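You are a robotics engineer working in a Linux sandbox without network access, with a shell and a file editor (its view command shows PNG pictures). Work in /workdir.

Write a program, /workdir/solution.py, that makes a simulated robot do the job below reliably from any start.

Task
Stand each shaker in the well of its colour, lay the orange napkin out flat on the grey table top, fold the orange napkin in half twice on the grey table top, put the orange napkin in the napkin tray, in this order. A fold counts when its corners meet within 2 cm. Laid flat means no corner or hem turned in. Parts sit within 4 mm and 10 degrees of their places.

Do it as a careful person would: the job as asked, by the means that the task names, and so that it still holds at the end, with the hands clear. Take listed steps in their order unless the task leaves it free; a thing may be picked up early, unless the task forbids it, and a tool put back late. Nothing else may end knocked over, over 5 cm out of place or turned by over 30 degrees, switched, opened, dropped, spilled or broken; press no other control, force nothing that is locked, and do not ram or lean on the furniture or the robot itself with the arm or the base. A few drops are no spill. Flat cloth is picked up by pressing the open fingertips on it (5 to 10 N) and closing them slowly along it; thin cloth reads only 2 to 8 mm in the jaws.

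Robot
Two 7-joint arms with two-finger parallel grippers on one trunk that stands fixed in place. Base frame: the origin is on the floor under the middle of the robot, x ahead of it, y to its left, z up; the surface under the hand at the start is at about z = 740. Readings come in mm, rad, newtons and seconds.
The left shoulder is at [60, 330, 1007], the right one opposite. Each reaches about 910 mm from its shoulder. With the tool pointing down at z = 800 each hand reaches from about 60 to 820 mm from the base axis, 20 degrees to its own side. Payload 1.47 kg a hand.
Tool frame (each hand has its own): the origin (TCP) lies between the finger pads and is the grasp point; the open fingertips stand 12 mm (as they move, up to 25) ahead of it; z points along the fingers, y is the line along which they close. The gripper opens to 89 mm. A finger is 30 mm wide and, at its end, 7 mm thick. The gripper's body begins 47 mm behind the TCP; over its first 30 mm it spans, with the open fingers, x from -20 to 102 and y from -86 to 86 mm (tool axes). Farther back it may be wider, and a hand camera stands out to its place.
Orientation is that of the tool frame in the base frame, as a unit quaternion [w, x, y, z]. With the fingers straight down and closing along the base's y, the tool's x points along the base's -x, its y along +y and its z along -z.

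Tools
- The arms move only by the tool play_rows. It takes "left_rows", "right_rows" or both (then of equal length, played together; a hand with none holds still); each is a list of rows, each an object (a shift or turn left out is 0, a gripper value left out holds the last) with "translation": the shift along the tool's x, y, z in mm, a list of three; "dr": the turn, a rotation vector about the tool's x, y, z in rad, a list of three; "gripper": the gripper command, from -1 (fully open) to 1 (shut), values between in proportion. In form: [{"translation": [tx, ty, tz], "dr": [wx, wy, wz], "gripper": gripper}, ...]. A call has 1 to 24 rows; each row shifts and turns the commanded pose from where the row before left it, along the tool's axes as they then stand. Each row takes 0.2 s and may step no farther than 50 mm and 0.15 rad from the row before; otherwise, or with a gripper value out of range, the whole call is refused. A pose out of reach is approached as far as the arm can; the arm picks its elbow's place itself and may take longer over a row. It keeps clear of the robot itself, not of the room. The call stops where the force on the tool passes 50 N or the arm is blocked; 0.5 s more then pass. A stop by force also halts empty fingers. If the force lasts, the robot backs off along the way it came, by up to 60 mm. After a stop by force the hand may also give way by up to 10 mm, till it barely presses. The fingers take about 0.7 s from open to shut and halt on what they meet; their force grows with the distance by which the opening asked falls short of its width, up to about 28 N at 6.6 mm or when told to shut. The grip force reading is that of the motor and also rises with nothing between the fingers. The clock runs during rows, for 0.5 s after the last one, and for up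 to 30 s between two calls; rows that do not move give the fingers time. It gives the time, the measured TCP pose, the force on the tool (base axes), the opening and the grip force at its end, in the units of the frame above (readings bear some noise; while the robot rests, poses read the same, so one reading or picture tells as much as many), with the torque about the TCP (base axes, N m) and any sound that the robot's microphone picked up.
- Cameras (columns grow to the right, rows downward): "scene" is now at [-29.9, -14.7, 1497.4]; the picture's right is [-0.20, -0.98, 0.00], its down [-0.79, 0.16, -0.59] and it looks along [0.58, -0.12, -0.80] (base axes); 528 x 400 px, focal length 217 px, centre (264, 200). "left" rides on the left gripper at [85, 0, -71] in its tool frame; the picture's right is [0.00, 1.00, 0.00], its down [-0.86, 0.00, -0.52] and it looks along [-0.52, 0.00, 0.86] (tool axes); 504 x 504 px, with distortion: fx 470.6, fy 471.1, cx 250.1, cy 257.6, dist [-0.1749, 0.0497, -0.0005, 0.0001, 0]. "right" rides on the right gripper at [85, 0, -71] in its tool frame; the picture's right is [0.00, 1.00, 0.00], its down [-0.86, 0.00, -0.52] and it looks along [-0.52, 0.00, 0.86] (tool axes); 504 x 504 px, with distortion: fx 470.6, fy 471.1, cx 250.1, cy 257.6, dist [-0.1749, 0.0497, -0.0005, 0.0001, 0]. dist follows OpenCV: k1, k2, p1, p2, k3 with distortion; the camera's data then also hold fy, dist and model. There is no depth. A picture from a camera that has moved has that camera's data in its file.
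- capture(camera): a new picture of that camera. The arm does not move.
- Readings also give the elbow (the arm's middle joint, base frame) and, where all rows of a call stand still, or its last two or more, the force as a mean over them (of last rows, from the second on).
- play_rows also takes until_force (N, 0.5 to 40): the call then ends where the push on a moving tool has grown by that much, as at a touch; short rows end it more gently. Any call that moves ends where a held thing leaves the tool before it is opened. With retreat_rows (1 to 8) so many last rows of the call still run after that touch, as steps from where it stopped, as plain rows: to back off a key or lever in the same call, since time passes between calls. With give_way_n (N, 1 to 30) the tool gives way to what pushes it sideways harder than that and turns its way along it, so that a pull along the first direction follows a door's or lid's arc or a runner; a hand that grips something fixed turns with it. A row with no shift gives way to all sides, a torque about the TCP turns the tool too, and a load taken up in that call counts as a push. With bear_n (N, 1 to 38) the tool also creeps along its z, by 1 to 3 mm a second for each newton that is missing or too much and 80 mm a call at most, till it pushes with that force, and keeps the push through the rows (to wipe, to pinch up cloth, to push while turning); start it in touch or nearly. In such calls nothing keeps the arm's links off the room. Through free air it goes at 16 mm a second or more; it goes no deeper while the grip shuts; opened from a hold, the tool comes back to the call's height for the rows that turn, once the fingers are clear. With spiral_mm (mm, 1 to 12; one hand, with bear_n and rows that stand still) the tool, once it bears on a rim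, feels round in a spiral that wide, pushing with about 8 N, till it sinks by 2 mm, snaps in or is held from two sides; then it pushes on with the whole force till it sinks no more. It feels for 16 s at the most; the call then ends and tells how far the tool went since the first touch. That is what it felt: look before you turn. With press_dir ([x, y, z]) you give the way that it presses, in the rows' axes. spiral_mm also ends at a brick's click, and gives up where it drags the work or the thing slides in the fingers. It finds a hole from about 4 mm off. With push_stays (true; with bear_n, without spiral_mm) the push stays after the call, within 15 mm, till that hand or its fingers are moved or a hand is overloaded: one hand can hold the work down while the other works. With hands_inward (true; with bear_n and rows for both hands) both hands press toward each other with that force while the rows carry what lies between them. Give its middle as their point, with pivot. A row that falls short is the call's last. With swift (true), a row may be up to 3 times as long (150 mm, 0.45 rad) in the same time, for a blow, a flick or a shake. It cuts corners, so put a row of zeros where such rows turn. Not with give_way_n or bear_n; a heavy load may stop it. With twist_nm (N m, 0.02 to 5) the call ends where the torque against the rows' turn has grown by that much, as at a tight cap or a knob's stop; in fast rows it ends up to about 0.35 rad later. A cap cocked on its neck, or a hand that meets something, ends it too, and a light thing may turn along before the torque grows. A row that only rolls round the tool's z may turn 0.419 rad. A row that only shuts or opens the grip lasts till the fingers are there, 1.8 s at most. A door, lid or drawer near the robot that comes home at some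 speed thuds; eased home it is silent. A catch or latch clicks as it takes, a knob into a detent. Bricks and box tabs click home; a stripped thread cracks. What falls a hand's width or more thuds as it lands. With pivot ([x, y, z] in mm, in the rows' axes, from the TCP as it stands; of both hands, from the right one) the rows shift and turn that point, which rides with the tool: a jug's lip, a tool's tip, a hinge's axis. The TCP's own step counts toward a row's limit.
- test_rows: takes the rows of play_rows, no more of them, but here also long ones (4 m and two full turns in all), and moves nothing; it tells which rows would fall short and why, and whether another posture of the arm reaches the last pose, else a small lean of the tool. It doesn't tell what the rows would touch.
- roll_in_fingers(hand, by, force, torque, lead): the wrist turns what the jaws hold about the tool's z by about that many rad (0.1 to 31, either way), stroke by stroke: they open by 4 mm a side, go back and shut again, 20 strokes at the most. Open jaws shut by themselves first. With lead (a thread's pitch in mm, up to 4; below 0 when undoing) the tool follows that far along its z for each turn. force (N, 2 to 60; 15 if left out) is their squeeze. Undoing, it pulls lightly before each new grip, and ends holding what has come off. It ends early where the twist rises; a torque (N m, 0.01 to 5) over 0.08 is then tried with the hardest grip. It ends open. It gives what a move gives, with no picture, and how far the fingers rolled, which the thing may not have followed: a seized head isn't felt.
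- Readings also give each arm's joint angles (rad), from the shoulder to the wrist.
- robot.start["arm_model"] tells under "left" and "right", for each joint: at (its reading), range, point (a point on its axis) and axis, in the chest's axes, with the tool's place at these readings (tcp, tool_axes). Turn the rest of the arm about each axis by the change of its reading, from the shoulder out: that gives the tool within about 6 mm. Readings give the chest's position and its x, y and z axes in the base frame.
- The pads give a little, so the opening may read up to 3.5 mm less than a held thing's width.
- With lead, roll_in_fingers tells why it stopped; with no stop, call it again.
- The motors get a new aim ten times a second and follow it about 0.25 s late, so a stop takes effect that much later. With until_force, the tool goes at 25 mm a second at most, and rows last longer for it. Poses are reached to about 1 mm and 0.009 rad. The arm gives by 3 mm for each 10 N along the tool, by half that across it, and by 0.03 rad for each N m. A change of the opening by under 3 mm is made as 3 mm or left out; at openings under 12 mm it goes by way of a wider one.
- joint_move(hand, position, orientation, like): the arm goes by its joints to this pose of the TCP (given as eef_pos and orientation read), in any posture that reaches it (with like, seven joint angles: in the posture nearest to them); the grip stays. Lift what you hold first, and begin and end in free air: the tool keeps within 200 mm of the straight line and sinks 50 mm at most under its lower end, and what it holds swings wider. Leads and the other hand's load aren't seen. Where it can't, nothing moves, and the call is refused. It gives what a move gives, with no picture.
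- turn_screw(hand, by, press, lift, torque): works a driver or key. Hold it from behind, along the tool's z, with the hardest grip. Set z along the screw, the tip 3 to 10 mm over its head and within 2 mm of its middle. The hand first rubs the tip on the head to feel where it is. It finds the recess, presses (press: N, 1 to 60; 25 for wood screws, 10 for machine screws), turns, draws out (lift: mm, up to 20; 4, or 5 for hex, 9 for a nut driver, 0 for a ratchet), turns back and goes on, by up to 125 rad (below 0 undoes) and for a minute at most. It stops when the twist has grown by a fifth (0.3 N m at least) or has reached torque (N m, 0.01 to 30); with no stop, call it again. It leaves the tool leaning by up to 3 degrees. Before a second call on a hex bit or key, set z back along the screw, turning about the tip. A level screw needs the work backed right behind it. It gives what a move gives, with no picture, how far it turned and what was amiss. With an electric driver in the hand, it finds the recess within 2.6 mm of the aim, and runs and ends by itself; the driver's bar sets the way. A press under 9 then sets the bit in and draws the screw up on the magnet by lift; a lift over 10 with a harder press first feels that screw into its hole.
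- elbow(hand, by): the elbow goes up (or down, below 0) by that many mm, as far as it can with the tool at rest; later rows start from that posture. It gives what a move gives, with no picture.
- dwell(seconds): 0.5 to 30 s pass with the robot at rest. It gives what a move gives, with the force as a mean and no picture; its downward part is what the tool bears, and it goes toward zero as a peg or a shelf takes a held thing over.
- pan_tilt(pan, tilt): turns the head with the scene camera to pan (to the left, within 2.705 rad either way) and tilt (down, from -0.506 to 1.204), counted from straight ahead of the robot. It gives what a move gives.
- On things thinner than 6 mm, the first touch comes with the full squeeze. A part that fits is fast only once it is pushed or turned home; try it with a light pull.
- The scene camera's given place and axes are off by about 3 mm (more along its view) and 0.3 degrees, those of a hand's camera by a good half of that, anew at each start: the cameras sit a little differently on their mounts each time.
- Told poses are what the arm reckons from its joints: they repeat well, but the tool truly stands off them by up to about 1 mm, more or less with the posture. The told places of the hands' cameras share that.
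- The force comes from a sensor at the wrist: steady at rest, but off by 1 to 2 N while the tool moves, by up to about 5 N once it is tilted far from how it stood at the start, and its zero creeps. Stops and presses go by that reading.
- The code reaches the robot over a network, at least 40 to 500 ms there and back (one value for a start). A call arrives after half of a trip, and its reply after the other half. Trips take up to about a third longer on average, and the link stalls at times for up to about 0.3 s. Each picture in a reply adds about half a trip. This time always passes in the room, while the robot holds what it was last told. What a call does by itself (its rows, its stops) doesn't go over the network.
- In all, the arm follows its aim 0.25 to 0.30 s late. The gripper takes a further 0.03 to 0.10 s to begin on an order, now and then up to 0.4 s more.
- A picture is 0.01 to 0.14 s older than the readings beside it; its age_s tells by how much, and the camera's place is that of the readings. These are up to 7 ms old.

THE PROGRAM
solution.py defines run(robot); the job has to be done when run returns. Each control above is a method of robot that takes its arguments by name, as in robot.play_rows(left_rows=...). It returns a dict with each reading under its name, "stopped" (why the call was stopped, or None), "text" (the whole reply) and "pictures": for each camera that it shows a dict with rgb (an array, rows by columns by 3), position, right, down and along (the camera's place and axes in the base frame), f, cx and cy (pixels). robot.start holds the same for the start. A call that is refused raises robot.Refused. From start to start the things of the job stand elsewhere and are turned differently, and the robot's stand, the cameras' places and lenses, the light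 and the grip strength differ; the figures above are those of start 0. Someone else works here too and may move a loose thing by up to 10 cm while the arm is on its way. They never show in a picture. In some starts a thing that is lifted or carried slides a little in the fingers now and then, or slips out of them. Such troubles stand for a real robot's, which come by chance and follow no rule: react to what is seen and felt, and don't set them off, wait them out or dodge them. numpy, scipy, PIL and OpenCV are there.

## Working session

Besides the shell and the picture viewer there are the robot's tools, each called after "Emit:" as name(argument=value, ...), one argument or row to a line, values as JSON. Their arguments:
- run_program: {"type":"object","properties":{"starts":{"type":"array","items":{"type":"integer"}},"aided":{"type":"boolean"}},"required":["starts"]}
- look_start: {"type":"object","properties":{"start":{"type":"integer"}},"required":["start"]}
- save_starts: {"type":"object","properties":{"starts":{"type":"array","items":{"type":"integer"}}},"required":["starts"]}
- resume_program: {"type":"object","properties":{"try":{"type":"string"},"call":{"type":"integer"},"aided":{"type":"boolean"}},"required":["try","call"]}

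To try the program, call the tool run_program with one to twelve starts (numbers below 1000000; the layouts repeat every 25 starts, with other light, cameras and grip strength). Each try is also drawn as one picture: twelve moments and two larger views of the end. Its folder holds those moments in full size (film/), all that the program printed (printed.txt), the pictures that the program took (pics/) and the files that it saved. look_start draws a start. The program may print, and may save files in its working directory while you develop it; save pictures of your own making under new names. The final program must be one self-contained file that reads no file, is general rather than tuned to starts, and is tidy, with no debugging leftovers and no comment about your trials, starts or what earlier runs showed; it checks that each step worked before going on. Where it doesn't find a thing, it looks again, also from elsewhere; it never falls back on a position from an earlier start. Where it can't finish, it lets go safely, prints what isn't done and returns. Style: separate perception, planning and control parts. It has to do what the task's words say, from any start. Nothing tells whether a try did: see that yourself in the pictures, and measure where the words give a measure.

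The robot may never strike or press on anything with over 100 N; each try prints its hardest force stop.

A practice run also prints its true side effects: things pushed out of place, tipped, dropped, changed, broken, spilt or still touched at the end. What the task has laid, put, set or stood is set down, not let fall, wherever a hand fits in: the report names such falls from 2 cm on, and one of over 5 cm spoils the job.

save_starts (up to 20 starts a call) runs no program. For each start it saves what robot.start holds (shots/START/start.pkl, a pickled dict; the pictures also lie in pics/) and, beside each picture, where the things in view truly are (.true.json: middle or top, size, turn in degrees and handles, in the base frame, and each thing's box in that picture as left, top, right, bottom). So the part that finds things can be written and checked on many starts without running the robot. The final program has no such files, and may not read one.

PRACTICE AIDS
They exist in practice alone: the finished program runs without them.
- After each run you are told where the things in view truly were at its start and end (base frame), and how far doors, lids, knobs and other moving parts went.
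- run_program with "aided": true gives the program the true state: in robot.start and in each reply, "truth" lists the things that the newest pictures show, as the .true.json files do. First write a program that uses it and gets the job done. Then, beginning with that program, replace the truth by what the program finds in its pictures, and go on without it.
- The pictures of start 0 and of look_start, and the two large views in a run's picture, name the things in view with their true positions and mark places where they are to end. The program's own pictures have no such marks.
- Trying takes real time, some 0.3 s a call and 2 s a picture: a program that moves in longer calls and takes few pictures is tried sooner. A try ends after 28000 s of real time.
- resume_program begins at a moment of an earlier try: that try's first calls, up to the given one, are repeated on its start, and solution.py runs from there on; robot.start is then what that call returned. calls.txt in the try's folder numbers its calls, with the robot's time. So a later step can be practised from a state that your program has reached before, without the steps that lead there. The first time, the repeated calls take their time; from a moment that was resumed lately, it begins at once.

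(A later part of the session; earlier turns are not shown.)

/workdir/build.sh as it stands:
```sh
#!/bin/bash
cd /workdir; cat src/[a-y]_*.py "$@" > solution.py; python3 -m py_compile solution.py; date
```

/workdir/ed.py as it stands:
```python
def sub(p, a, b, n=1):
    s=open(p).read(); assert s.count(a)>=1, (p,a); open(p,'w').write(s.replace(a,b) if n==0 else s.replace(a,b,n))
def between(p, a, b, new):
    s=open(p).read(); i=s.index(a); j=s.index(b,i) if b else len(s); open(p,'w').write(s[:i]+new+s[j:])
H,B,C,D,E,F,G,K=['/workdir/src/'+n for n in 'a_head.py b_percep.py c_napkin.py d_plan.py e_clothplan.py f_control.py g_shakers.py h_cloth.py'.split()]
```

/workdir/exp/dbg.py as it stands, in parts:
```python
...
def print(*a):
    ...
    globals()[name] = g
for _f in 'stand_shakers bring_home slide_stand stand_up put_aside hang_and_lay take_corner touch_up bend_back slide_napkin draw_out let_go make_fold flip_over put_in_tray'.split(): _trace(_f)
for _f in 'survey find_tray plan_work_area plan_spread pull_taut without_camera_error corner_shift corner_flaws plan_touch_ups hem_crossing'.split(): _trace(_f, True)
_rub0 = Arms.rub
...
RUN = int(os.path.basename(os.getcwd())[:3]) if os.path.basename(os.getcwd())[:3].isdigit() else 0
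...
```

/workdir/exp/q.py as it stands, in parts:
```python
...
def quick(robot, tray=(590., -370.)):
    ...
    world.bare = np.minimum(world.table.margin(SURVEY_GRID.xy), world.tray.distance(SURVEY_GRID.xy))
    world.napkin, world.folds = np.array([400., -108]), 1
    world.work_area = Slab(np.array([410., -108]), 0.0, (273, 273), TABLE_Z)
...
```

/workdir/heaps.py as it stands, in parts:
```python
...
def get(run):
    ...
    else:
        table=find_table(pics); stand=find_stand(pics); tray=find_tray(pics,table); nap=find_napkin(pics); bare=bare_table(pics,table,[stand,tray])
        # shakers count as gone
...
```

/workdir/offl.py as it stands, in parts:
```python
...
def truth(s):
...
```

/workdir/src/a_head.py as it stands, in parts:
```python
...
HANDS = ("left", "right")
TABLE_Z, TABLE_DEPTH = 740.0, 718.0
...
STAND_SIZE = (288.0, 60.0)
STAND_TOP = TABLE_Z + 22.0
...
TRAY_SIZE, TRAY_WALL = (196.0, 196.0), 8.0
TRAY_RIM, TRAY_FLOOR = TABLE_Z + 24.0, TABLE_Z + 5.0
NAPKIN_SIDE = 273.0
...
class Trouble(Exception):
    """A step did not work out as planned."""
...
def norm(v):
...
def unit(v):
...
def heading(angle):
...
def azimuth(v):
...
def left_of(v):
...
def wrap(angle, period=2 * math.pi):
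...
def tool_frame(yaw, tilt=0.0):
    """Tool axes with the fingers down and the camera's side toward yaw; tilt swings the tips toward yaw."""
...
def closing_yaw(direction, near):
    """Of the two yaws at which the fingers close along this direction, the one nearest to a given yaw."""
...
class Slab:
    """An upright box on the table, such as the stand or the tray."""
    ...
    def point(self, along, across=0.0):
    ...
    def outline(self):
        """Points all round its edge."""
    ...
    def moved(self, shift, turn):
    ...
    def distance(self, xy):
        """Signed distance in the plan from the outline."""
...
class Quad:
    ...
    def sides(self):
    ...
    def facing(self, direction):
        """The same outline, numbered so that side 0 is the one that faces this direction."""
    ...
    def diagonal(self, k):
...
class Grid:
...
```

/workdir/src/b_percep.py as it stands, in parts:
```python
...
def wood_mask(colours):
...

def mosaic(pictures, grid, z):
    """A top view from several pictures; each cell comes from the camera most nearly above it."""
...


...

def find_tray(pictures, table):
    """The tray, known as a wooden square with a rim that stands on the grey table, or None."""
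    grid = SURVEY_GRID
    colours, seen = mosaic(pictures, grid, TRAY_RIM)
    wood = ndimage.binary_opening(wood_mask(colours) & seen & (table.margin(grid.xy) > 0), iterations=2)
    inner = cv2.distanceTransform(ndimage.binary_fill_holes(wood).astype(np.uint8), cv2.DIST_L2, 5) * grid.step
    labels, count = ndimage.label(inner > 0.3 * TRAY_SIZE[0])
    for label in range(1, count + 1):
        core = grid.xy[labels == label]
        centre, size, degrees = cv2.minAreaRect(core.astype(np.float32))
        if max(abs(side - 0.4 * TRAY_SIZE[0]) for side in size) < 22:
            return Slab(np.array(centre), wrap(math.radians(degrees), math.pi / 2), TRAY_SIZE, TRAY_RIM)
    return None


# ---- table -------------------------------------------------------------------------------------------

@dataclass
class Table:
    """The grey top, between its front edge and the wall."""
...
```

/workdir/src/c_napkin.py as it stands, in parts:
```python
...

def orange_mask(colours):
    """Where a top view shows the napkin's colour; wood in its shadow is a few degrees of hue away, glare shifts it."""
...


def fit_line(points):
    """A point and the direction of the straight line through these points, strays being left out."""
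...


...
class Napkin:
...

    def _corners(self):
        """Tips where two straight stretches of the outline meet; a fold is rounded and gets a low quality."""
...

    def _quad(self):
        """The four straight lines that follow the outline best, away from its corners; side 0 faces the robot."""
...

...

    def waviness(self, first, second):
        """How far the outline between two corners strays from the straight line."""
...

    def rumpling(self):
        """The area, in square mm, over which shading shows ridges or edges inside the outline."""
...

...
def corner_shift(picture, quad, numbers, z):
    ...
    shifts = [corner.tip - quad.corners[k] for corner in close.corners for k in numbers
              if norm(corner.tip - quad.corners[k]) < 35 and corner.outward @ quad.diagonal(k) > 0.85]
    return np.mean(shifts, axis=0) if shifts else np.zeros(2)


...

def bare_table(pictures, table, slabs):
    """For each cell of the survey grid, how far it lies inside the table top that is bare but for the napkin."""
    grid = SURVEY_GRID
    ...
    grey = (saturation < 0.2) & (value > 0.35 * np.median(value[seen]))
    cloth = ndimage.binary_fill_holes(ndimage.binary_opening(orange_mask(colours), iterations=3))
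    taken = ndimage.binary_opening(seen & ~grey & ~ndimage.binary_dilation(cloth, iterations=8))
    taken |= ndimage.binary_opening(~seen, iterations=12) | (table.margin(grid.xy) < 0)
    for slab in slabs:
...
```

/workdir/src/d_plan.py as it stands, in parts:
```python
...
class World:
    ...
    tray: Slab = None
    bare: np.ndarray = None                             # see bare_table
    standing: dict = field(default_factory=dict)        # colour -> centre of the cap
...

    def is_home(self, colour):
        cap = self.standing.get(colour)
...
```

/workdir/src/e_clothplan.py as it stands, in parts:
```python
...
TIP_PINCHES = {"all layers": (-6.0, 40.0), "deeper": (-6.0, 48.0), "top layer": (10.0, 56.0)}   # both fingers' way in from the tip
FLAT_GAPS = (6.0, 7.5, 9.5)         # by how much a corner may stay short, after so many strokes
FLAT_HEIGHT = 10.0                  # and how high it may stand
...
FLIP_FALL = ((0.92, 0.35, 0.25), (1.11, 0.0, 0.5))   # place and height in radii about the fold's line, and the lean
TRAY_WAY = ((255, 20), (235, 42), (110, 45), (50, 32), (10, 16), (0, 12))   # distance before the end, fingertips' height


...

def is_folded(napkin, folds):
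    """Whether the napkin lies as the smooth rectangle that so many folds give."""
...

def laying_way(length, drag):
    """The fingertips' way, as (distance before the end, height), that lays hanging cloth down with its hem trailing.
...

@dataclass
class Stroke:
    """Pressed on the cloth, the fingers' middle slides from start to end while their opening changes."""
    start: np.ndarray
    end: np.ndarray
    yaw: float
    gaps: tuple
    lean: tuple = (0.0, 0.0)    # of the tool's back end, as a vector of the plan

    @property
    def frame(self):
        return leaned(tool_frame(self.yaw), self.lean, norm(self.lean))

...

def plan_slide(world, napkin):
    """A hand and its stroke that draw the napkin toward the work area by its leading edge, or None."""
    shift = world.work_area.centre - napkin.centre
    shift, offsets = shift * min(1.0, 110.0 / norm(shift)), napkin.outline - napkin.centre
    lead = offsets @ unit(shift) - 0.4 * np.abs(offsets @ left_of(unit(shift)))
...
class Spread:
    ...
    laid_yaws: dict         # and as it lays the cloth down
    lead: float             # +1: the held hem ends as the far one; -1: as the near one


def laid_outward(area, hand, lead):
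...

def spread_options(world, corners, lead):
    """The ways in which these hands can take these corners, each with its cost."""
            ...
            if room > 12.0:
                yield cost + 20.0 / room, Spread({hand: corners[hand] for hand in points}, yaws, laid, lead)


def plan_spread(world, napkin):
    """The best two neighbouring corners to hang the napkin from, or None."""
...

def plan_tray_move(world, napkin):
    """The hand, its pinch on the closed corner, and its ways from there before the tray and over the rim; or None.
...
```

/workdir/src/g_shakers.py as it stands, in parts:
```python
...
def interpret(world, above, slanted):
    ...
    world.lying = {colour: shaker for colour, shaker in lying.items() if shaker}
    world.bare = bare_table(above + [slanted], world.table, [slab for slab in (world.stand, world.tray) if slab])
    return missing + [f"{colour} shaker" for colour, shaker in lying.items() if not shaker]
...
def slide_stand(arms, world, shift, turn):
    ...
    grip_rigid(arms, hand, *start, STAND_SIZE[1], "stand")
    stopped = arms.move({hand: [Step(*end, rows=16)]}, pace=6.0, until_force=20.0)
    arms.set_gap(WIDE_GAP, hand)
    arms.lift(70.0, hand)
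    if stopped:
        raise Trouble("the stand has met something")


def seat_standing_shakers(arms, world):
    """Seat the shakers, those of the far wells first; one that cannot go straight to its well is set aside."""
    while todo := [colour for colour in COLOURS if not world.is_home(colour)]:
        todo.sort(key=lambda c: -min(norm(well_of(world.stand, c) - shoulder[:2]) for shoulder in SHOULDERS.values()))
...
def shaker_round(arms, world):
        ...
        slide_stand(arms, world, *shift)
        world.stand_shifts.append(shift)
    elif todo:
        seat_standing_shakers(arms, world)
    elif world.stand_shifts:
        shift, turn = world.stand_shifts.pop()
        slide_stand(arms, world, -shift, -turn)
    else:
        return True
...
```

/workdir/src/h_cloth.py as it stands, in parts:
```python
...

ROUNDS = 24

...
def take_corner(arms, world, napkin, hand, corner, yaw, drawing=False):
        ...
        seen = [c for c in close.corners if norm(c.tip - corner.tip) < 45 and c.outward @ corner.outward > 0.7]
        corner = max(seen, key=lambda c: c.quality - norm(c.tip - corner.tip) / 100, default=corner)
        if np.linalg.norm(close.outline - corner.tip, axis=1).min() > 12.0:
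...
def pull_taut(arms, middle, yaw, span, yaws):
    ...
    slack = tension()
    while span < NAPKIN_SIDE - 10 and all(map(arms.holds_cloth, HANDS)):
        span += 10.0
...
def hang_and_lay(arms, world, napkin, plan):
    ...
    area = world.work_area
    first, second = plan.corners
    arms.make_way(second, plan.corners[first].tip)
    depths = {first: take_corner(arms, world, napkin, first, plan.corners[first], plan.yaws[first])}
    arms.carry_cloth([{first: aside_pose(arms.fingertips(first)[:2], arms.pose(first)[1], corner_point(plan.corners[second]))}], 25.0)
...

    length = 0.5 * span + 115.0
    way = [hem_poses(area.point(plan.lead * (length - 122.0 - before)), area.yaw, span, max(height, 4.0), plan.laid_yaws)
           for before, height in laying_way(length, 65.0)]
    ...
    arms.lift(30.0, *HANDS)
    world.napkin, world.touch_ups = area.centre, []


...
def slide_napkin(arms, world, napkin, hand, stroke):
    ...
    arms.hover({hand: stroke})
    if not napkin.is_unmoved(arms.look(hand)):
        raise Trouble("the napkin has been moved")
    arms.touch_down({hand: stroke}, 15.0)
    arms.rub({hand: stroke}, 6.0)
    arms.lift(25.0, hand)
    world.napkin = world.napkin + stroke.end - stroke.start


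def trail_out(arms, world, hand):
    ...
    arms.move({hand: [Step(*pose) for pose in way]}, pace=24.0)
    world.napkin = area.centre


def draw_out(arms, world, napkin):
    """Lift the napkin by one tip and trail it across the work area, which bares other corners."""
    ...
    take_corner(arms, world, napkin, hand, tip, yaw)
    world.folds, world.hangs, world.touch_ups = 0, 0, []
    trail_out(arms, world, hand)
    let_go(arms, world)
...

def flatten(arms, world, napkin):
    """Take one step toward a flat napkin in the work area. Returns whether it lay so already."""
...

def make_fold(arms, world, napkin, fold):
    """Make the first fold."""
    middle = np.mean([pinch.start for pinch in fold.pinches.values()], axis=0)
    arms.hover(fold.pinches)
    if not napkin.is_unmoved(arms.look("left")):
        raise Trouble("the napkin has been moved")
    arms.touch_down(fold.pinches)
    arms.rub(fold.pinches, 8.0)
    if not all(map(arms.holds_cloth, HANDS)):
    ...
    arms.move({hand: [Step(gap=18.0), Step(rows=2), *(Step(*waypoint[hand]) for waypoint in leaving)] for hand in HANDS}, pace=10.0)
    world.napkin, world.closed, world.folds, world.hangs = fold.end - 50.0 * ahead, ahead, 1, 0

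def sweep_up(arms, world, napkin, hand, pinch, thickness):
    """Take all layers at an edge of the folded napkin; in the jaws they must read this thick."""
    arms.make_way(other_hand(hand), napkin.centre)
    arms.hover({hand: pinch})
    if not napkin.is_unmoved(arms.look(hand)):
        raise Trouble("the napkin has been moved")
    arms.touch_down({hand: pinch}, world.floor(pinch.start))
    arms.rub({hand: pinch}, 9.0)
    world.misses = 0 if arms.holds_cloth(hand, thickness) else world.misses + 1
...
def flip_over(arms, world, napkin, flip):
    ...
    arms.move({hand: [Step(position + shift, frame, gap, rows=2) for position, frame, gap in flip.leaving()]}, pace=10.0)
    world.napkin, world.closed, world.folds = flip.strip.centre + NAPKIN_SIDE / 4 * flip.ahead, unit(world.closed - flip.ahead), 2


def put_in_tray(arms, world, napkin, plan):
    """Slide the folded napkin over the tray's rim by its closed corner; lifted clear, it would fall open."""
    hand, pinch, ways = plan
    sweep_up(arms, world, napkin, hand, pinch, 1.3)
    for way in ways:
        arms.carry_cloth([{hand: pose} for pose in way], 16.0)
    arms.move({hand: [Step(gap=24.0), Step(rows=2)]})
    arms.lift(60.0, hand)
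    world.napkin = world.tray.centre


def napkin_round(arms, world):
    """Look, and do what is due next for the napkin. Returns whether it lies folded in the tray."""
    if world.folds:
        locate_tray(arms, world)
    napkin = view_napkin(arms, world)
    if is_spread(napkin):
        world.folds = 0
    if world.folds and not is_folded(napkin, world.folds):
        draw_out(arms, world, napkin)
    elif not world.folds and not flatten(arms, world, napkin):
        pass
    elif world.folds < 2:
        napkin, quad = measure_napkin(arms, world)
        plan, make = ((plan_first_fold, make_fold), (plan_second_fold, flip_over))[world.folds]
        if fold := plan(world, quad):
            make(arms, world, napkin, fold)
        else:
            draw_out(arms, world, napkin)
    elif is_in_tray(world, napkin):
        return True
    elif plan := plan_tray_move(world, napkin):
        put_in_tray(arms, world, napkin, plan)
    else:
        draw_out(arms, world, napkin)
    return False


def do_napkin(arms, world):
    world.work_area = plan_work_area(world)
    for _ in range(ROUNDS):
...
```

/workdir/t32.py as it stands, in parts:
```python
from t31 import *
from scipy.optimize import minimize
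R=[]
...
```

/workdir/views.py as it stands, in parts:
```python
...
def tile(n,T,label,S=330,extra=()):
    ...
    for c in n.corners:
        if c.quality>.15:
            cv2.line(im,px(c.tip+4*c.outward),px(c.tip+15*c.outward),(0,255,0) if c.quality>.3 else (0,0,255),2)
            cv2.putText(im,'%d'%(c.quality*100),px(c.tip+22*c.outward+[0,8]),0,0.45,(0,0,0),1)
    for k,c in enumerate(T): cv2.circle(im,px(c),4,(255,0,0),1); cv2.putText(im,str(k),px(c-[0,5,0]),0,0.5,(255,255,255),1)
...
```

```bash
cd /workdir && python3 - <<'E'
from ed import *
# ---------- perception
between(C,'@dataclass\nclass Corner','def orange_mask','''@dataclass
class Corner:
    """A tip of the napkin's outline, so many mm along that outline."""
    tip: np.ndarray
    outward: np.ndarray
    along: int
    sharpness: float = 0.0      # 1 where two straight hems meet squarely; a fold is rounded
    bared: float = 30.0         # how far both hems run straight from the tip
    doubt: float = 2.0          # minus the logarithm of the chance that it is one of the cloth's own corners


''')
between(C,'    def _corners(self):','    def _quad(self):','''    def _openings(self, reach):
        """The angle of the outline at each point, measured to the points so far before and after it."""
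        before, after = (np.roll(self.outline, shift, 0) - self.outline for shift in (reach, -reach))
        return (np.arctan2(before[:, 1], before[:, 0]) - np.arctan2(after[:, 1], after[:, 0])) % (2 * math.pi)

    def _tips(self, reach, spacing):
        opening = self._openings(reach)
        tips = np.flatnonzero((opening == ndimage.minimum_filter1d(opening, spacing, mode="wrap")) & (opening < math.radians(132)))
        return [int(index) for index in tips if self.grid.read(self.in_view, self.outline[index], order=0)]

    def _sharp_corner(self, index):
        """The corner in which two straight stretches of the outline meet here, or None."""
        points = np.roll(self.outline, -index, 0)
        legs = [points[sign * np.arange(4, 19)] for sign in (-1, 1)]
        lines = [(middle, way * np.sign(way @ (middle - points[0]))) for middle, way in map(fit_line, legs)]
        angle = math.acos(np.clip(lines[0][1] @ lines[1][1], -1, 1))
        if not math.radians(40) < angle < math.radians(135):
            return None
        tip = crossing_of(*lines)
        bluntness = max(norm(tip - points[0]) * math.tan(angle / 2) - 1.5, 0)
        bend = max(np.abs((leg - middle) @ left_of(way)).max() for leg, (middle, way) in zip(legs, lines))
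        sharpness = math.exp(-((angle - math.pi / 2) / 0.45) ** 2 - (bluntness / 1.8) ** 2 - max(bend - 0.4, 0) ** 2)
        strays = [np.abs((points[sign * np.arange(4, 60)] - middle) @ left_of(way)) for sign, (middle, way) in zip((-1, 1), lines)]
        bared = 4.0 + np.argmax(np.append(np.maximum(*strays) > 5.0, True))
        return Corner(tip, -unit(lines[0][1] + lines[1][1]), index, sharpness, bared) if sharpness > 0.25 else None

    def blunt_corner(self, index):
        """Any point of the outline, taken as a corner."""
        points = np.roll(self.outline, -index, 0)
        return Corner(points[0], -left_of(unit(points[45] - points[-45])), index)

    def _corners(self):
        """Sharp and blunt tips; the cloth's own corners tend to be sharp, pointed and far from its middle."""
        corners = list(filter(None, map(self._sharp_corner, self._tips(12, 21))))
        corners += [self.blunt_corner(index) for index in self._tips(45, 61)
                    if all(norm(self.outline[index] - corner.tip) > 22.0 for corner in corners)]
        opening = self._openings(45)
        for corner in corners:
            odds = 2.0 + 2.4 * corner.sharpness ** 3 + max(norm(corner.tip - self.centre) - 120.0, 0.0) / 53.0 - 1.4 * opening[corner.along]
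            corner.doubt = math.log1p(math.exp(-odds))
        return corners

    def hem_between(self, first, second):
        """The outline from one corner on to another."""
        return np.roll(self.outline, -first.along, 0)[:(second.along - first.along) % len(self.outline)]

''')
between(C,'    def waviness(self','    def rumpling','')
sub(C,'''              if norm(corner.tip - quad.corners[k]) < 35 and corner.outward @ quad.diagonal(k) > 0.85]''','''              if corner.sharpness and norm(corner.tip - quad.corners[k]) < 35 and corner.outward @ quad.diagonal(k) > 0.85]''')
sub(C,'''def bare_table(pictures, table, slabs):
    """For each cell of the survey grid, how far it lies inside the table top that is bare but for the napkin."""''','''def bare_table(pictures, table, slabs, before):
    """For each cell of the survey grid, how far it lies inside the bare table top; under the napkin it is as before."""''')
sub(C,'''    cloth = ndimage.binary_fill_holes(ndimage.binary_opening(orange_mask(colours), iterations=3))
    taken = ndimage.binary_opening(seen & ~grey & ~ndimage.binary_dilation(cloth, iterations=8))
''','''    cloth = ndimage.binary_fill_holes(ndimage.binary_opening(orange_mask(colours), iterations=3))
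    taken = ndimage.binary_opening(np.where(ndimage.binary_dilation(cloth, iterations=8), before < 0, seen & ~grey))
''')
between(B,'def find_tray','# ---- table','''def find_tray(pictures, table):
    """The tray, known as a wooden square with a rim that stands on the grey table and may hold the napkin; or None."""
    grid = SURVEY_GRID
    colours, seen = mosaic(pictures, grid, TRAY_RIM)
    wood = wood_mask(colours)
    for mask in (wood, wood | orange_mask(colours)):
        mask = ndimage.binary_opening(ndimage.binary_closing(mask) & seen & (table.margin(grid.xy) > 0), iterations=2)
        inner = cv2.distanceTransform(ndimage.binary_fill_holes(mask).astype(np.uint8), cv2.DIST_L2, 5) * grid.step
        labels, count = ndimage.label(inner > 0.3 * TRAY_SIZE[0])
        for label in range(1, count + 1):
            centre, size, degrees = cv2.minAreaRect(grid.xy[labels == label].astype(np.float32))
            tray = Slab(np.array(centre), wrap(math.radians(degrees), math.pi / 2), TRAY_SIZE, TRAY_RIM)
            rim = grid.read(wood, tray.centre + 0.94 * (tray.outline() - tray.centre))
            if max(abs(side - 0.4 * TRAY_SIZE[0]) for side in size) < 22 and rim.mean() > 0.4:
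                return tray
    return None


''')
s=open(C).read(); i=s.index('def orange_mask'); j=s.index('def fit_line'); om=s[i:j]; open(C,'w').write(s[:i]+s[j:])
sub(B,'def mosaic(',om+'def mosaic(')

# ---------- world
between(D,'    bare: np.ndarray = None','    def is_home','''    bare: np.ndarray = field(default_factory=lambda: np.ones(SURVEY_GRID.shape))    # see bare_table
    standing: dict = field(default_factory=dict)        # colour -> centre of the cap
    lying: dict = field(default_factory=dict)           # colour -> Slab
    stand_shift: np.ndarray = field(default_factory=lambda: np.zeros(2))    # by which the hands have slid the stand
    stand_turn: float = 0.0                             # and turned it
    napkin: np.ndarray = None                           # its middle
    work_area: Slab = None                              # where it is spread; points away from the robot
    tried: list = field(default_factory=list)           # where the corners lie by which it was last to be hung
    slides: int = 0                                     # made since it was last laid down
    touch_ups: list = field(default_factory=list)       # likewise
    hangs: int = 0                                      # made since it was last folded
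    creases: list = field(default_factory=list)         # the directions in which the creases of its folds face
    hem_pressed: bool = False                           # since the second fold
    misses: int = 0                                     # of the pinch that is due
    chance: np.random.Generator = field(default_factory=lambda: np.random.default_rng(0))

    @property
    def folds(self):
        return len(self.creases)

    def leads_to_creases(self, direction):
        """How nearly a direction points to the side or corner at which the folded napkin is closed; zero if it is open."""
        return direction @ unit(np.sum([np.zeros(2)] + self.creases, axis=0))

    def laid_down(self, middle, tried=()):
        """The napkin has been hung and laid down anew."""
        self.napkin, self.tried, self.slides, self.touch_ups, self.creases = middle, list(tried), 0, [], []

''')
sub(G,'[slab for slab in (world.stand, world.tray) if slab])','[slab for slab in (world.stand, world.tray) if slab], world.bare)')
between(G,'    stopped = arms.move({hand: [Step(*end, rows=16)]}','def seat_standing','''    stopped = arms.move({hand: [Step(*end, rows=16)]}, pace=6.0, until_force=20.0)
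    share = norm(arms.position(hand) - start[0]) / norm(end[0] - start[0]) if stopped else 1.0
    world.stand_shift, world.stand_turn = world.stand_shift + share * shift, world.stand_turn + share * turn
    arms.set_gap(WIDE_GAP, hand)
    arms.lift(70.0, hand)
    if stopped:
        raise Trouble("the stand has met something")


''')
sub(G,'''        world.stand_shifts.append(shift)
''','')
sub(G,'''    elif world.stand_shifts:
        shift, turn = world.stand_shifts.pop()
        slide_stand(arms, world, -shift, -turn)
''','''    elif norm(world.stand_shift) > 8.0 or abs(world.stand_turn) > 0.05:
        slide_stand(arms, world, -world.stand_shift, -world.stand_turn)
''')

# ---------- cloth planning
sub(E,'''TRAY_WAY = ((255, 20), (235, 42), (110, 45), (50, 32), (10, 16), (0, 12))   # distance before the end, fingertips' height
''','''TRAY_WAY = ((0, 12), (10, 16), (50, 32), (110, 45), (235, 42), (270, 16))   # distance before the end, fingertips' height
TRAILER_LENGTH = 185.0              # drawn by its corner, the folded napkin follows like a trailer of this length
''')
between(E,'def is_folded','def laying_way','''def is_folded(napkin, folds, slack):
    """Whether the napkin lies as the smooth rectangle that so many folds give, to within about this slack."""
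    wanted = NAPKIN_SIDE * np.array([0.5, 0.5, 1 / folds, 1 / folds])
    return (np.abs(np.sort(napkin.quad.lengths) - wanted).max() < slack and napkin.corner_gaps().max() < 1.3 * slack
            and napkin.dents().max() < 1.1 * slack and napkin.rumpling() < (600.0, 3500.0)[folds - 1])


def overhang(world, napkin):
    """How far the napkin reaches beyond the tray's outside."""
    return world.tray.distance(napkin.outline).max()


''')
sub(E,'''@dataclass
class TouchUp:''','''def tray_diagonal(tray, direction):
    """Of the four directions along the tray's diagonals, the one nearest to a given one."""
    return heading(azimuth(direction) + wrap(tray.yaw + math.pi / 4 - azimuth(direction), math.pi / 2))


def plan_stand_retreat(world):
    """A shift of the stand that takes it out of the napkin's way over the work area and into the tray; None if none is due."""
    area, tray = world.work_area, world.tray
    ahead = tray_diagonal(tray, tray.centre - area.centre)
    lane = Slab(tray.centre - 130.0 * ahead, azimuth(ahead), (260.0, NAPKIN_SIDE / math.sqrt(2)), TABLE_Z)
    needed = np.vstack([area.moved(50.0 * heading(area.yaw), 0.0).outline(), lane.outline()])

    def gain(shift):
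        return min(world.stand.moved(shift, 0.0).distance(needed).min(), 50.0) - norm(shift) / 8.0

    if gain(np.zeros(2)) > -5.0:
        return None
    shifts = sorted(Grid((-40, -140), (140, 140), 10.0).xy.reshape(-1, 2), key=gain, reverse=True)
    return next((shift for shift in shifts if gain(shift) > gain(np.zeros(2)) + 5.0
                 and stand_has_room(world, shift, 0.0) and plan_stand_grip(world, shift, 0.0)), None)


@dataclass
class TouchUp:''')
sub(E,'''def plan_slide(world, napkin):
    """A hand and its stroke that draw the napkin toward the work area by its leading edge, or None."""
    shift = world.work_area.centre - napkin.centre
''','''def plan_slide(world, napkin, goal):
    """A hand and its stroke that draw the napkin toward a place by its leading edge, or None."""
    shift = goal - napkin.centre
''')
sub(E,'''    lead: float             # +1: the held hem ends as the far one; -1: as the near one
''','''    lead: float             # +1: the held hem ends as the far one; -1: as the near one
    doubt: float            # that these are two neighbouring corners of the cloth
''')
sub(E,'def spread_options(world, corners, lead):','def spread_options(world, corners, lead, doubt):')
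sub(E,'''yield cost + 20.0 / room, Spread({hand: corners[hand] for hand in points}, yaws, laid, lead)''','''yield cost + 20.0 / room + doubt, Spread({hand: corners[hand] for hand in points}, yaws, laid, lead, doubt)''')
between(E,'def plan_spread','@dataclass\nclass Fold','''def pair_doubt(world, napkin, first, second):
    """How unlikely it is that the napkin opens when hung from a corner and one that follows it on the outline.

    The two ends of a long bundle will do as a last resort: hung from them, it bares its other corners.
    """
    hem, span = napkin.hem_between(first, second), norm(second.tip - first.tip)
    share = len(hem) / NAPKIN_SIDE
    if span < 110.0 or first.doubt + second.doubt > 1.4:
        return math.inf
    doubt = sum(4.0 * corner.doubt + max(0.0, 45.0 - corner.bared) / 12.0 + 4.0 * max(0.0, world.leads_to_creases(corner.outward))
                + 1.5 * any(norm(corner.tip - point) < 60.0 for point in world.tried) for corner in (first, second))
    if span > NAPKIN_SIDE + 12.0 or share > 1.2:
        return doubt + 5.0 if span > 250.0 and napkin.spread < 0.6 else math.inf
    passed = [corner for corner in napkin.corners if 0 < len(napkin.hem_between(first, corner)) < len(hem)]
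    doubt += 20.0 * max(0.0, share - 1.04) + sum(3.0 * corner.sharpness ** 4 for corner in passed)
    if napkin.spread > 0.65:
        doubt += np.abs((hem - first.tip) @ left_of(unit(second.tip - first.tip))).max() / 10.0 + max(0.0, 0.92 - share) * 15.0
    return doubt


def plan_spread(world, napkin):
    """The best way to hang the napkin from two corners, or None."""
    best_cost, best = 18.0, None
    for first, second in permutations(napkin.corners, 2):
        doubt = pair_doubt(world, napkin, first, second) + world.chance.uniform(0.0, min(world.hangs, 3) / 2)
        for lead, taken in ((-1.0, {"left": first, "right": second}), (1.0, {"left": second, "right": first})):
            for cost, spread in spread_options(world, taken, lead, doubt) if doubt < best_cost else ():
                if cost < best_cost:
                    best_cost, best = cost, spread
    return best


''')
between(E,'def plan_tray_move',None,'''def plan_hem_press(world, quad):
    """The hand and its outward stroke at the open end of the hem that the second fold has brought on top; or None."""
    quad = quad.facing(-world.creases[1])
    corner, other = sorted(quad.corners[:2], key=lambda corner: corner @ world.creases[0])
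    outward = -left_of(unit(quad.sides[0]))
    inner, gaps = corner + 30.0 * unit(other - corner) - 44.0 * outward, (12.0, 37.0)
    cost, hand, yaw = best_pinch(world, inner + 20.0 * outward, outward)
    stroke = Stroke(inner + gaps[0] / 2 * outward, inner + gaps[1] / 2 * outward, yaw, gaps, -0.02 * outward)
    return (hand, stroke) if cost < math.inf else None


def towing_way(start, outward, end, ahead):
    """Places and headings for a pinch that draws the napkin to the end, in a curve that brings it in line well before."""
    lined_up = end - 150.0 * ahead
    way = [(start, outward)]
    if (lined_up - start) @ ahead > 100.0:
        tails = np.array([start - TRAILER_LENGTH * outward, lined_up - TRAILER_LENGTH * ahead])
        curve = CubicHermiteSpline((0.0, 1.0), tails, norm(tails[1] - tails[0]) * np.array([outward, ahead]))
        way += [(curve(share) + TRAILER_LENGTH * unit(curve(share, 1)), unit(curve(share, 1))) for share in np.linspace(0, 1, 13)[1:]]
    last = way[-1][0]
    return way + [(place, ahead) for place in np.linspace(last, end, int(norm(end - last) / 15.0) + 2)[1:]]


def plan_tray_move(world, napkin):
    """The hand, its pinch on the closed corner, and its poses from there over the rim into the tray; or None.

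    All layers hang together at that corner alone, so it leads, along the tray's diagonal.
    """
    tray, quad = world.tray, napkin.quad
    outward = max(map(quad.diagonal, range(4)), key=world.leads_to_creases)
    ahead = tray_diagonal(tray, outward)
    tip = quad.centre + ((napkin.outline - quad.centre) @ outward).max() * outward
    depth = CORNER_DEPTHS[min(world.misses, len(CORNER_DEPTHS) - 1)]
    for hand in sorted(HANDS, key=lambda hand: -SIDES[hand] * (quad.centre + tray.centre)[1]):
        pinch = edge_pinch(tip, outward, closing_yaw(outward, outward_yaw(hand, tray.centre)), (-SWEEP_LEAD, depth), 4)
        if pinch_cost(world, hand, pinch.start, pinch.yaw) < math.inf:
            end = tray.centre + (norm(pinch.end - quad.centre) + 6.0) * ahead
            return hand, pinch, [reaching_pose(hand, place, np.interp(norm(end - place), *zip(*TRAY_WAY)),
                                               tool_frame(pinch.yaw + wrap(azimuth(way) - azimuth(outward))))
                                 for place, way in towing_way(pinch.end, outward, end, ahead)]
    return None


def plan_draw(world, napkin):
    """A hand, a tip of the napkin by which it can draw it out, and the yaw of its pinch; or None."""
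    options = []
    for tip in napkin.corners + [napkin.blunt_corner(index) for index in range(0, len(napkin.outline), 30)]:
        cost, hand, yaw = best_pinch(world, corner_point(tip), tip.outward)
        cost = 0.2 * cost + 2.0 * tip.doubt - min(tip.bared, 45.0) / 45.0 + 2.0 * world.leads_to_creases(tip.outward)
        options.append((cost + world.chance.uniform(0.0, 1.0), hand, tip, yaw))
    cost, *draw = min(options, key=lambda option: option[0])
    return draw if cost < math.inf else None

''')
sub(H,'from scipy.optimize','from scipy.interpolate import CubicHermiteSpline\nfrom scipy.optimize')

# ---------- steps
sub(K,'ROUNDS = 24','ROUNDS = 45')
sub(K,'''key=lambda c: c.quality - norm(c.tip - corner.tip) / 100''','''key=lambda c: c.sharpness - norm(c.tip - corner.tip) / 100''')
sub(K,'while span < NAPKIN_SIDE - 10 and','while span < 1.24 * NAPKIN_SIDE and')
sub(K,'''    first, second = plan.corners
''','''    first, second = plan.corners
    world.hangs, world.tried = world.hangs + 1, [corner.tip for corner in plan.corners.values()]
''')
sub(K,'''    length = 0.5 * span + 115.0
    way = [hem_poses(area.point(plan.lead * (length - 122.0 - before)),''','''    is_diagonal = span > NAPKIN_SIDE
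    length = NAPKIN_SIDE / math.sqrt(2) if is_diagonal else 0.5 * span + 115.0
    way = [hem_poses(area.point(plan.lead * (length - 122.0 - before)),''')
sub(K,'''    world.napkin, world.touch_ups = area.centre, []
''','''    world.laid_down(area.centre, [] if is_diagonal else [arms.fingertips(hand)[:2] for hand in HANDS])
''')
sub(K,'''    if not napkin.is_unmoved(arms.look(hand)):
        raise Trouble("the napkin has been moved")
    arms.touch_down({hand: stroke}, 15.0)
    arms.rub({hand: stroke}, 6.0)
    arms.lift(25.0, hand)
    world.napkin = world.napkin + stroke.end - stroke.start
''','''    close = Napkin(arms.look(hand), Grid.around(stroke.start, 90, 1.0), napkin.z)
    if not close.grid.read(close.mask, stroke.start, order=0):
        raise Trouble("the napkin has been moved")
    arms.touch_down({hand: stroke}, 15.0)
    arms.rub({hand: stroke}, 6.0)
    arms.lift(25.0, hand)
    world.napkin = world.napkin + stroke.end - stroke.start
''')
sub(K,'''    world.napkin = area.centre


def draw_out''','''    world.laid_down(area.centre)


def draw_out''')
sub(K,'''    world.folds, world.hangs, world.touch_ups = 0, 0, []
''','')
between(K,'def flatten','def make_fold','''def open_up(arms, world, napkin):
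    """Hang the napkin from two corners; while none are surely in view, it is slid about, which draws its pleats out."""
    plan, goal = plan_spread(world, napkin), world.work_area.centre
    if not world.folds and world.slides < 2 and (plan is None or plan.doubt > SURE_PAIR and napkin.spread < 0.6):
        world.slides += 1
        if norm(goal - napkin.centre) < 60.0:
            goal = goal + 60.0 * unit(min(napkin.corners, key=lambda corner: corner.doubt, default=napkin.blunt_corner(0)).outward)
        if slide := plan_slide(world, napkin, goal):
            return slide_napkin(arms, world, napkin, *slide)
    return hang_and_lay(arms, world, napkin, plan) if plan else draw_out(arms, world, napkin)


def flatten(arms, world, napkin):
    """Take one step toward a flat napkin in the work area. Returns whether it lay so already."""
    goal = world.work_area.centre
    jobs = plan_touch_ups(world, napkin, *inspect_corners(arms, napkin)) if is_spread(napkin) else None
    cramped = any(corner_pinch(world, napkin.quad, job.corner)[0] == math.inf for job in jobs or [])
    if jobs is not None and norm(goal - napkin.centre) > (8.0 if cramped else 40.0) and (slide := plan_slide(world, napkin, goal)):
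        slide_napkin(arms, world, napkin, *slide)
    elif jobs:
        for job in jobs:
            touch_up(arms, world, napkin, job)
    elif jobs is None or wavy_corners(napkin, 8.0 + min(world.hangs, 3)).any():
        open_up(arms, world, napkin)
    else:
        return True
    return False


def come_down(arms, world, napkin, strokes):
    """Set the fingertips on the napkin where their strokes start, after a look that shows it unmoved."""
    for hand in set(HANDS) - set(strokes):
        arms.make_way(hand, napkin.centre)
    arms.hover(strokes)
    hand = next(iter(strokes))
    if not napkin.is_unmoved(arms.look(hand)):
        raise Trouble("the napkin has been moved")
    arms.touch_down(strokes, world.floor(strokes[hand].start))


''')
sub(K,'''    arms.hover(fold.pinches)
    if not napkin.is_unmoved(arms.look("left")):
        raise Trouble("the napkin has been moved")
    arms.touch_down(fold.pinches)
''','''    come_down(arms, world, napkin, fold.pinches)
''')
sub(K,'world.napkin, world.closed, world.folds, world.hangs = fold.end - 50.0 * ahead, ahead, 1, 0','world.napkin, world.creases, world.hangs, world.tried = fold.end - 50.0 * ahead, [ahead], 0, []')
sub(K,'''    arms.make_way(other_hand(hand), napkin.centre)
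    arms.hover({hand: pinch})
    if not napkin.is_unmoved(arms.look(hand)):
        raise Trouble("the napkin has been moved")
    arms.touch_down({hand: pinch}, world.floor(pinch.start))
''','''    come_down(arms, world, napkin, {hand: pinch})
''')
sub(K,'''    world.napkin, world.closed, world.folds = flip.strip.centre + NAPKIN_SIDE / 4 * flip.ahead, unit(world.closed - flip.ahead), 2
''','''    world.napkin, world.hem_pressed = flip.strip.centre + NAPKIN_SIDE / 4 * flip.ahead, False
    world.creases.append(-flip.ahead)


def press_hem(arms, world, napkin):
    """The second fold's pinch leaves the top hem standing up: stroke it out, crease it the other way and smooth it."""
    if plan := plan_hem_press(world, napkin.quad):
        hand, outward = plan
        come_down(arms, world, napkin, {hand: outward})
        for stroke in (outward, outward.reverse(), outward):
            arms.rub({hand: stroke}, 6.0)
        arms.lift(40.0, hand)
    world.hem_pressed = True
''')
between(K,'def put_in_tray',None,'''def put_in_tray(arms, world, napkin, plan):
    """Slide the folded napkin over the tray's rim by its closed corner; lifted clear, it would fall open."""
    hand, pinch, way = plan
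    sweep_up(arms, world, napkin, hand, pinch, 1.3)
    arms.carry_cloth([{hand: pose} for pose in way], 16.0)
    arms.move({hand: [Step(gap=24.0), Step(rows=2)]})
    arms.lift(60.0, hand)
    world.napkin = world.tray.centre


def fold_further(arms, world):
    """Make the fold that is due."""
    napkin, quad = measure_napkin(arms, world)
    plan, make = ((plan_first_fold, make_fold), (plan_second_fold, flip_over))[world.folds]
    if fold := plan(world, quad):
        make(arms, world, napkin, fold)
    else:
        open_up(arms, world, napkin)


def napkin_round(arms, world):
    """Look, and do what is due next for the napkin. Returns whether it lies folded in the tray."""
    if world.folds == 2 and world.hem_pressed:
        locate_tray(arms, world)
    napkin = view_napkin(arms, world)
    if is_spread(napkin):
        world.creases = []
    if not world.folds:
        if flatten(arms, world, napkin):
            fold_further(arms, world)
    elif not is_folded(napkin, world.folds, 18.0 if world.floor(napkin.centre) else 11.0):
        (open_up if world.folds == 1 else draw_out)(arms, world, napkin)
    elif world.folds == 1:
        fold_further(arms, world)
    elif not world.hem_pressed:
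        press_hem(arms, world, napkin)
    elif overhang(world, napkin) > 0.0 and (plan := plan_tray_move(world, napkin)):
        put_in_tray(arms, world, napkin, plan)
    elif overhang(world, napkin) > 12.0:
        draw_out(arms, world, napkin)
    else:
        return True
    return False


def make_room(arms, world):
    """Choose the work area. A stand that is in the napkin's way is slid off; it is put back when the napkin is done."""
    for _ in range(3):
        world.work_area = plan_work_area(world)
        shift = plan_stand_retreat(world)
        if shift is None:
            return
        try:
            slide_stand(arms, world, shift, 0.0)
        except Trouble as trouble:
            print(f"Trying again: {trouble}")
            free_hands(arms)
        survey(arms, world)


def do_napkin(arms, world):
    make_room(arms, world)
    for _ in range(ROUNDS):
        try:
            if napkin_round(arms, world):
                return
        except Trouble as trouble:
            print(f"Trying again: {trouble}")
            let_go(arms, world)
    raise Trouble("the napkin does not get folded and into the tray")
''')
sub(E,'FLAT_GAPS =','SURE_PAIR = 4.5                     # up to this doubt, two corners are taken at once\nFLAT_GAPS =')
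sub('/workdir/exp/dbg.py','c.quality','c.sharpness',0)
sub('/workdir/exp/dbg.py',"round(c.sharpness, 2)) for c in self.corners if c.sharpness > .25","round(c.doubt, 2)) for c in self.corners if c.doubt < .8")
sub('/workdir/exp/dbg.py',"'%d'%(c.sharpness*100)","'%d'%(math.exp(-c.doubt)*100)")
sub('/workdir/exp/dbg.py',"flip_over put_in_tray'","flip_over press_hem put_in_tray'")
sub('/workdir/exp/dbg.py',"plan_work_area plan_spread","plan_work_area plan_stand_retreat plan_spread")
sub('/workdir/exp/q.py',"world.napkin, world.folds = np.array([400., -108]), 1","world.napkin = np.array([400., -108])")
sub('/workdir/views.py',"c.quality>.15","c.doubt<1.2"); sub('/workdir/views.py',"c.quality>.3","c.sharpness"); sub('/workdir/views.py',"c.quality*100","math.exp(-c.doubt)*100")
sub('/workdir/heaps.py',"[stand,tray])","[stand,tray],np.ones(SURVEY_GRID.shape))")
E
grep -n 'quality\|\.closed\|stand_shifts' src/[a-y]_*.py; ./build.sh
cat > t33.py <<'E'
from views import *
import heaps
for run in heaps.RUNS:
    w,n=heaps.get(run); s=int(run.split('start')[1]); T=truth(s).get('orange napkin'); t0=time.time(); pl=plan_spread(w,n); t1=time.time()
    lab=None
    if pl and T:
        D=[np.linalg.norm(np.array(T['own_corners'])[:,:2]-c.tip,axis=1) for c in pl.corners.values()]
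        lab=[(int(d.argmin()),int(d.min())) for d in D]
    print(s,w.work_area.centre,'retreat',plan_stand_retreat(w),pl and (round(pl.doubt,1),pl.lead,[(round(c.doubt,2),int(c.bared)) for c in pl.corners.values()]),lab,'%.1f'%(t1-t0), 'slide' if plan_slide(w,n,w.work_area.centre) else 'NOSLIDE')
E
python3 t33.py
```

```text
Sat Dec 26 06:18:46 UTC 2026
19 [ 426. -100.] retreat None (1.1, -1.0, [(0.13, 46), (0.13, 58)]) [(0, 3), (1, 1)] 0.0 slide
1 [386. -76.] retreat None (2.1, 1.0, [(0.13, 42), (0.34, 60)]) [(0, 1), (3, 29)] 0.1 slide
2 [394. -92.] retreat None (2.3, -1.0, [(0.13, 30), (0.12, 50)]) [(0, 4), (1, 3)] 0.0 slide
3 [394. -92.] retreat None (0.9, -1.0, [(0.1, 60), (0.12, 52)]) [(0, 3), (1, 1)] 0.1 slide
4 [394. -84.] retreat None (3.5, 1.0, [(0.16, 30), (0.19, 35)]) [(3, 2), (2, 2)] 0.0 slide
5 [394. -92.] retreat None (1.4, -1.0, [(0.1, 46), (0.16, 57)]) [(0, 0), (1, 2)] 0.1 slide
6 [ 418. -100.] retreat None (1.3, -1.0, [(0.15, 49), (0.18, 45)]) [(0, 2), (1, 2)] 0.0 slide
7 [378. -60.] retreat None (2.6, -1.0, [(0.16, 44), (0.23, 33)]) [(0, 1), (1, 3)] 0.0 slide
8 [442. -84.] retreat None (3.3, -1.0, [(0.18, 41), (0.28, 31)]) [(0, 2), (1, 4)] 0.0 slide
9 [402. -36.] retreat [130.  20.] (2.7, -1.0, [(0.24, 60), (0.19, 33)]) [(0, 1), (1, 2)] 0.0 slide
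10 [418. -92.] retreat None (1.2, -1.0, [(0.17, 48), (0.14, 52)]) [(0, 0), (1, 2)] 0.0 slide
11 [418. -92.] retreat None (1.2, -1.0, [(0.13, 51), (0.16, 47)]) [(0, 1), (1, 0)] 0.0 slide
12 [ 386. -180.] retreat None None None 0.0 slide
13 [418. -92.] retreat None (4.3, -1.0, [(0.43, 24), (0.16, 45)]) [(0, 1), (1, 4)] 0.0 slide
14 [ 418. -100.] retreat None (0.9, 1.0, [(0.11, 60), (0.12, 45)]) [(3, 3), (2, 0)] 0.0 slide
15 [442. -92.] retreat None (1.5, -1.0, [(0.06, 36), (0.11, 59)]) [(0, 2), (1, 3)] 0.0 slide
16 [ 418. -100.] retreat None (1.4, -1.0, [(0.17, 59), (0.17, 60)]) [(0, 2), (1, 1)] 0.1 slide
18 [498. 108.] retreat None (1.4, -1.0, [(0.21, 52), (0.12, 60)]) [(0, 4), (1, 2)] 0.1 slide
20 [418. -92.] retreat None (1.0, 1.0, [(0.15, 50), (0.1, 60)]) [(3, 1), (2, 32)] 0.1 slide
21 [ 418. -100.] retreat None (3.6, -1.0, [(0.47, 30), (0.12, 45)]) [(0, 2), (1, 3)] 0.0 slide
22 [ 442. -140.] retreat None None None 0.0 slide
23 [490.  60.] retreat None (4.7, 1.0, [(0.1, 57), (0.76, 30)]) [(3, 0), (2, 13)] 0.1 slide
```

```bash
cd /workdir && cat > exp/e81.py <<'E'
def run(robot):
    global CORNER_DEPTHS
    arms, world = quick(robot)
    world.tray = Slab(np.array((676.5, -422.5)), 0.0, TRAY_SIZE, TRAY_RIM)
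    world.stand = Slab(np.array([735., -155.]), -1.57, STAND_SIZE, STAND_TOP)
    world.work_area = Slab(np.array((442., -132)), 0.0, (273, 273), TABLE_Z)
    world.bare = np.minimum(world.table.margin(SURVEY_GRID.xy), world.tray.distance(SURVEY_GRID.xy))
    world.napkin, world.creases = world.work_area.point(0, 70), [np.array([1., 0]), np.array([0., -1])]
    if RUN % 2: CORNER_DEPTHS = (36.0, 40.0)
    try:
        for _ in range(4):
            if napkin_round(arms, world): print('DONE'); break
    except Exception as t:
        print('TROUBLE', traceback.format_exc()[-700:])
E
./build.sh exp/dbg.py exp/q.py exp/e81.py
```

```text
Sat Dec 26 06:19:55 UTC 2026
```

Emit:
resume_program(
  try="064_start22",
  call=208,
  aided=true,
)

```text
start 22: the program ran to its end; ended at 454 s after 43 calls; force stops 0; side effects: none; picture: runs/066_start22/film.png
truly, at the start (base frame, mm): cruet stand middle [735.0, -155.0, 751.0], turned -90.0 degrees; paprika shaker middle [634.0, -156.0, 772.0], turned -97.0 degrees; garlic shaker middle [863.0, -182.0, 772.0], turned 147.0 degrees; parsley shaker middle [725.0, 56.0, 772.0], turned -86.0 degrees; pepper shaker middle [546.0, -161.0, 772.0], turned -33.0 degrees; sea salt shaker middle [576.0, -86.0, 772.0], turned 7.0 degrees; orange napkin middle [398.0, -393.0, 757.0], its own corners [[376.0, -305.0, 748.0], [326.0, -451.0, 745.0], [402.0, -476.0, 741.0], [475.0, -295.0, 741.0]], 36% lying open; grey table top top [630.0, 125.0, 740.0], turned 90.0 degrees; napkin tray top [679.0, -423.0, 745.0], turned -92.0 degrees; napkin tray middle [679.0, -423.0, 752.0], turned -92.0 degrees; teal t-shirt middle [541.0, 260.0, 742.0], its own corners (two of the hem, then the upper outer ends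) [[309.0, 94.0, 742.0], [309.0, 427.0, 742.0], [656.0, 513.0, 743.0], [656.0, 8.0, 743.0]], the middle of its top edge [744.0, 260.0, 742.0], 100% lying open
truly, at the end (base frame, mm): cruet stand middle [735.0, -155.0, 751.0], turned -90.0 degrees; paprika shaker middle [736.0, -42.0, 780.0], turned -91.0 degrees; garlic shaker middle [735.0, -99.0, 780.0], turned -145.0 degrees; parsley shaker middle [735.0, -155.0, 780.0], turned -52.0 degrees; pepper shaker middle [735.0, -210.0, 780.0], turned 17.0 degrees; sea salt shaker middle [736.0, -268.0, 780.0], turned 47.0 degrees; orange napkin middle [686.0, -410.0, 751.0], its own corners [[636.0, -335.0, 755.0], [646.0, -333.0, 751.0], [643.0, -344.0, 754.0], [632.0, -340.0, 759.0]], 26% lying open; grey table top top [630.0, 125.0, 740.0], turned 90.0 degrees; napkin tray top [711.0, -434.0, 745.0], turned -98.0 degrees; napkin tray middle [711.0, -434.0, 752.0], turned -98.0 degrees; teal t-shirt middle [541.0, 260.0, 742.0], its own corners (two of the hem, then the upper outer ends) [[309.0, 94.0, 742.0], [309.0, 427.0, 742.0], [656.0, 513.0, 743.0], [656.0, 8.0, 743.0]], the middle of its top edge [744.0, 260.0, 742.0], 100% lying open; folded teal t-shirt middle [475.0, 641.0, 771.0], turned -89.0 degrees
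```

Emit:
resume_program(
  try="064_start22",
  call=208,
  aided=true,
)

```text
start 22: the program ran to its end; ended at 456 s after 42 calls; force stops 0; side effects: none; picture: runs/067_start22/film.png
truly, at the start (base frame, mm): cruet stand middle [735.0, -155.0, 751.0], turned -90.0 degrees; paprika shaker middle [634.0, -156.0, 772.0], turned -97.0 degrees; garlic shaker middle [863.0, -182.0, 772.0], turned 147.0 degrees; parsley shaker middle [725.0, 56.0, 772.0], turned -86.0 degrees; pepper shaker middle [546.0, -161.0, 772.0], turned -33.0 degrees; sea salt shaker middle [576.0, -86.0, 772.0], turned 7.0 degrees; orange napkin middle [398.0, -393.0, 757.0], its own corners [[376.0, -305.0, 748.0], [326.0, -451.0, 745.0], [402.0, -476.0, 741.0], [475.0, -295.0, 741.0]], 36% lying open; grey table top top [630.0, 125.0, 740.0], turned 90.0 degrees; napkin tray top [679.0, -423.0, 745.0], turned -92.0 degrees; napkin tray middle [679.0, -423.0, 752.0], turned -92.0 degrees; teal t-shirt middle [541.0, 260.0, 742.0], its own corners (two of the hem, then the upper outer ends) [[309.0, 94.0, 742.0], [309.0, 427.0, 742.0], [656.0, 513.0, 743.0], [656.0, 8.0, 743.0]], the middle of its top edge [744.0, 260.0, 742.0], 100% lying open
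truly, at the end (base frame, mm): cruet stand middle [735.0, -155.0, 751.0], turned -90.0 degrees; paprika shaker middle [736.0, -42.0, 780.0], turned -91.0 degrees; garlic shaker middle [735.0, -99.0, 780.0], turned -145.0 degrees; parsley shaker middle [735.0, -155.0, 780.0], turned -52.0 degrees; pepper shaker middle [735.0, -210.0, 780.0], turned 17.0 degrees; sea salt shaker middle [736.0, -268.0, 780.0], turned 47.0 degrees; orange napkin middle [653.0, -442.0, 751.0], its own corners [[581.0, -417.0, 769.0], [580.0, -411.0, 770.0], [582.0, -417.0, 770.0], [580.0, -424.0, 767.0]], 25% lying open; grey table top top [630.0, 125.0, 740.0], turned 90.0 degrees; napkin tray top [672.0, -421.0, 745.0], turned -93.0 degrees; napkin tray middle [672.0, -421.0, 752.0], turned -93.0 degrees; teal t-shirt middle [541.0, 260.0, 742.0], its own corners (two of the hem, then the upper outer ends) [[309.0, 94.0, 742.0], [309.0, 427.0, 742.0], [656.0, 513.0, 743.0], [656.0, 8.0, 743.0]], the middle of its top edge [744.0, 260.0, 742.0], 100% lying open; folded teal t-shirt middle [475.0, 641.0, 771.0], turned -89.0 degrees
```

```bash
cd /workdir && ./last.sh 2 4 9
```

```text
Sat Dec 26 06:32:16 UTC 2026
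runs/066_start22
 405.9 > put_in_tray call 14 []
 425.0 carry ('r',[-1.9,0.8,-2.9],2.4)
 431.2 = find_tray None
 438.7 = find_tray None
 446.9 = find_tray None
 446.9 = survey ['stand','tray']
 453.7 n0453.png area 0.250 len [144.6 128.2 134.2 138.3] gaps [6.4 2.9 4.4 5.1] dents [1.3 1. 2.4 1.8] rum 664
 453.7 TRUTH [[636,-335,755],[646,-333,751],[643,-344,754],[632,-340,759]] 0.26 767.0 sides [11,12,13,8] diag 11 18
 453.7 DONE
runs/067_start22
 432.7 = find_tray Slab(centre=[675.,-424.],yaw=0.0,size=(196.0,196.0),top=764.0)
 435.0 n0435.png area 0.239 len [127.3 136.2 139.3 131.8] gaps [ 7.9 12.7 6. 4.8] dents [4.7 5.1 2.6 1.9] rum 678
 435.0 TRUTH [[573,-441,786],[572,-435,788],[575,-441,787],[575,-447,784]] 0.24 791.0 sides [6,7,7,7] diag 2 13
 435.0 > put_in_tray call 27 []
 447.5 carry ('r',[-1.4,1.2,-4. ],3.2)
 453.8 = find_tray Slab(centre=[669.4,-421.4],yaw=-0.041642518385024196,size=(196.0,196.0),top=764.0)
 455.4 n0455.png area 0.245 len [134.7 136.2 134.2 138.6] gaps [13.3 11.3 4.1 2.7] dents [1.6 2.2 1.4 0.9] rum 308
 455.4 TRUTH [[581,-417,769],[580,-411,770],[582,-417,770],[580,-424,767]] 0.25 786.0 sides [6,6,8,7] diag 1 13
 455.4 DONE
```

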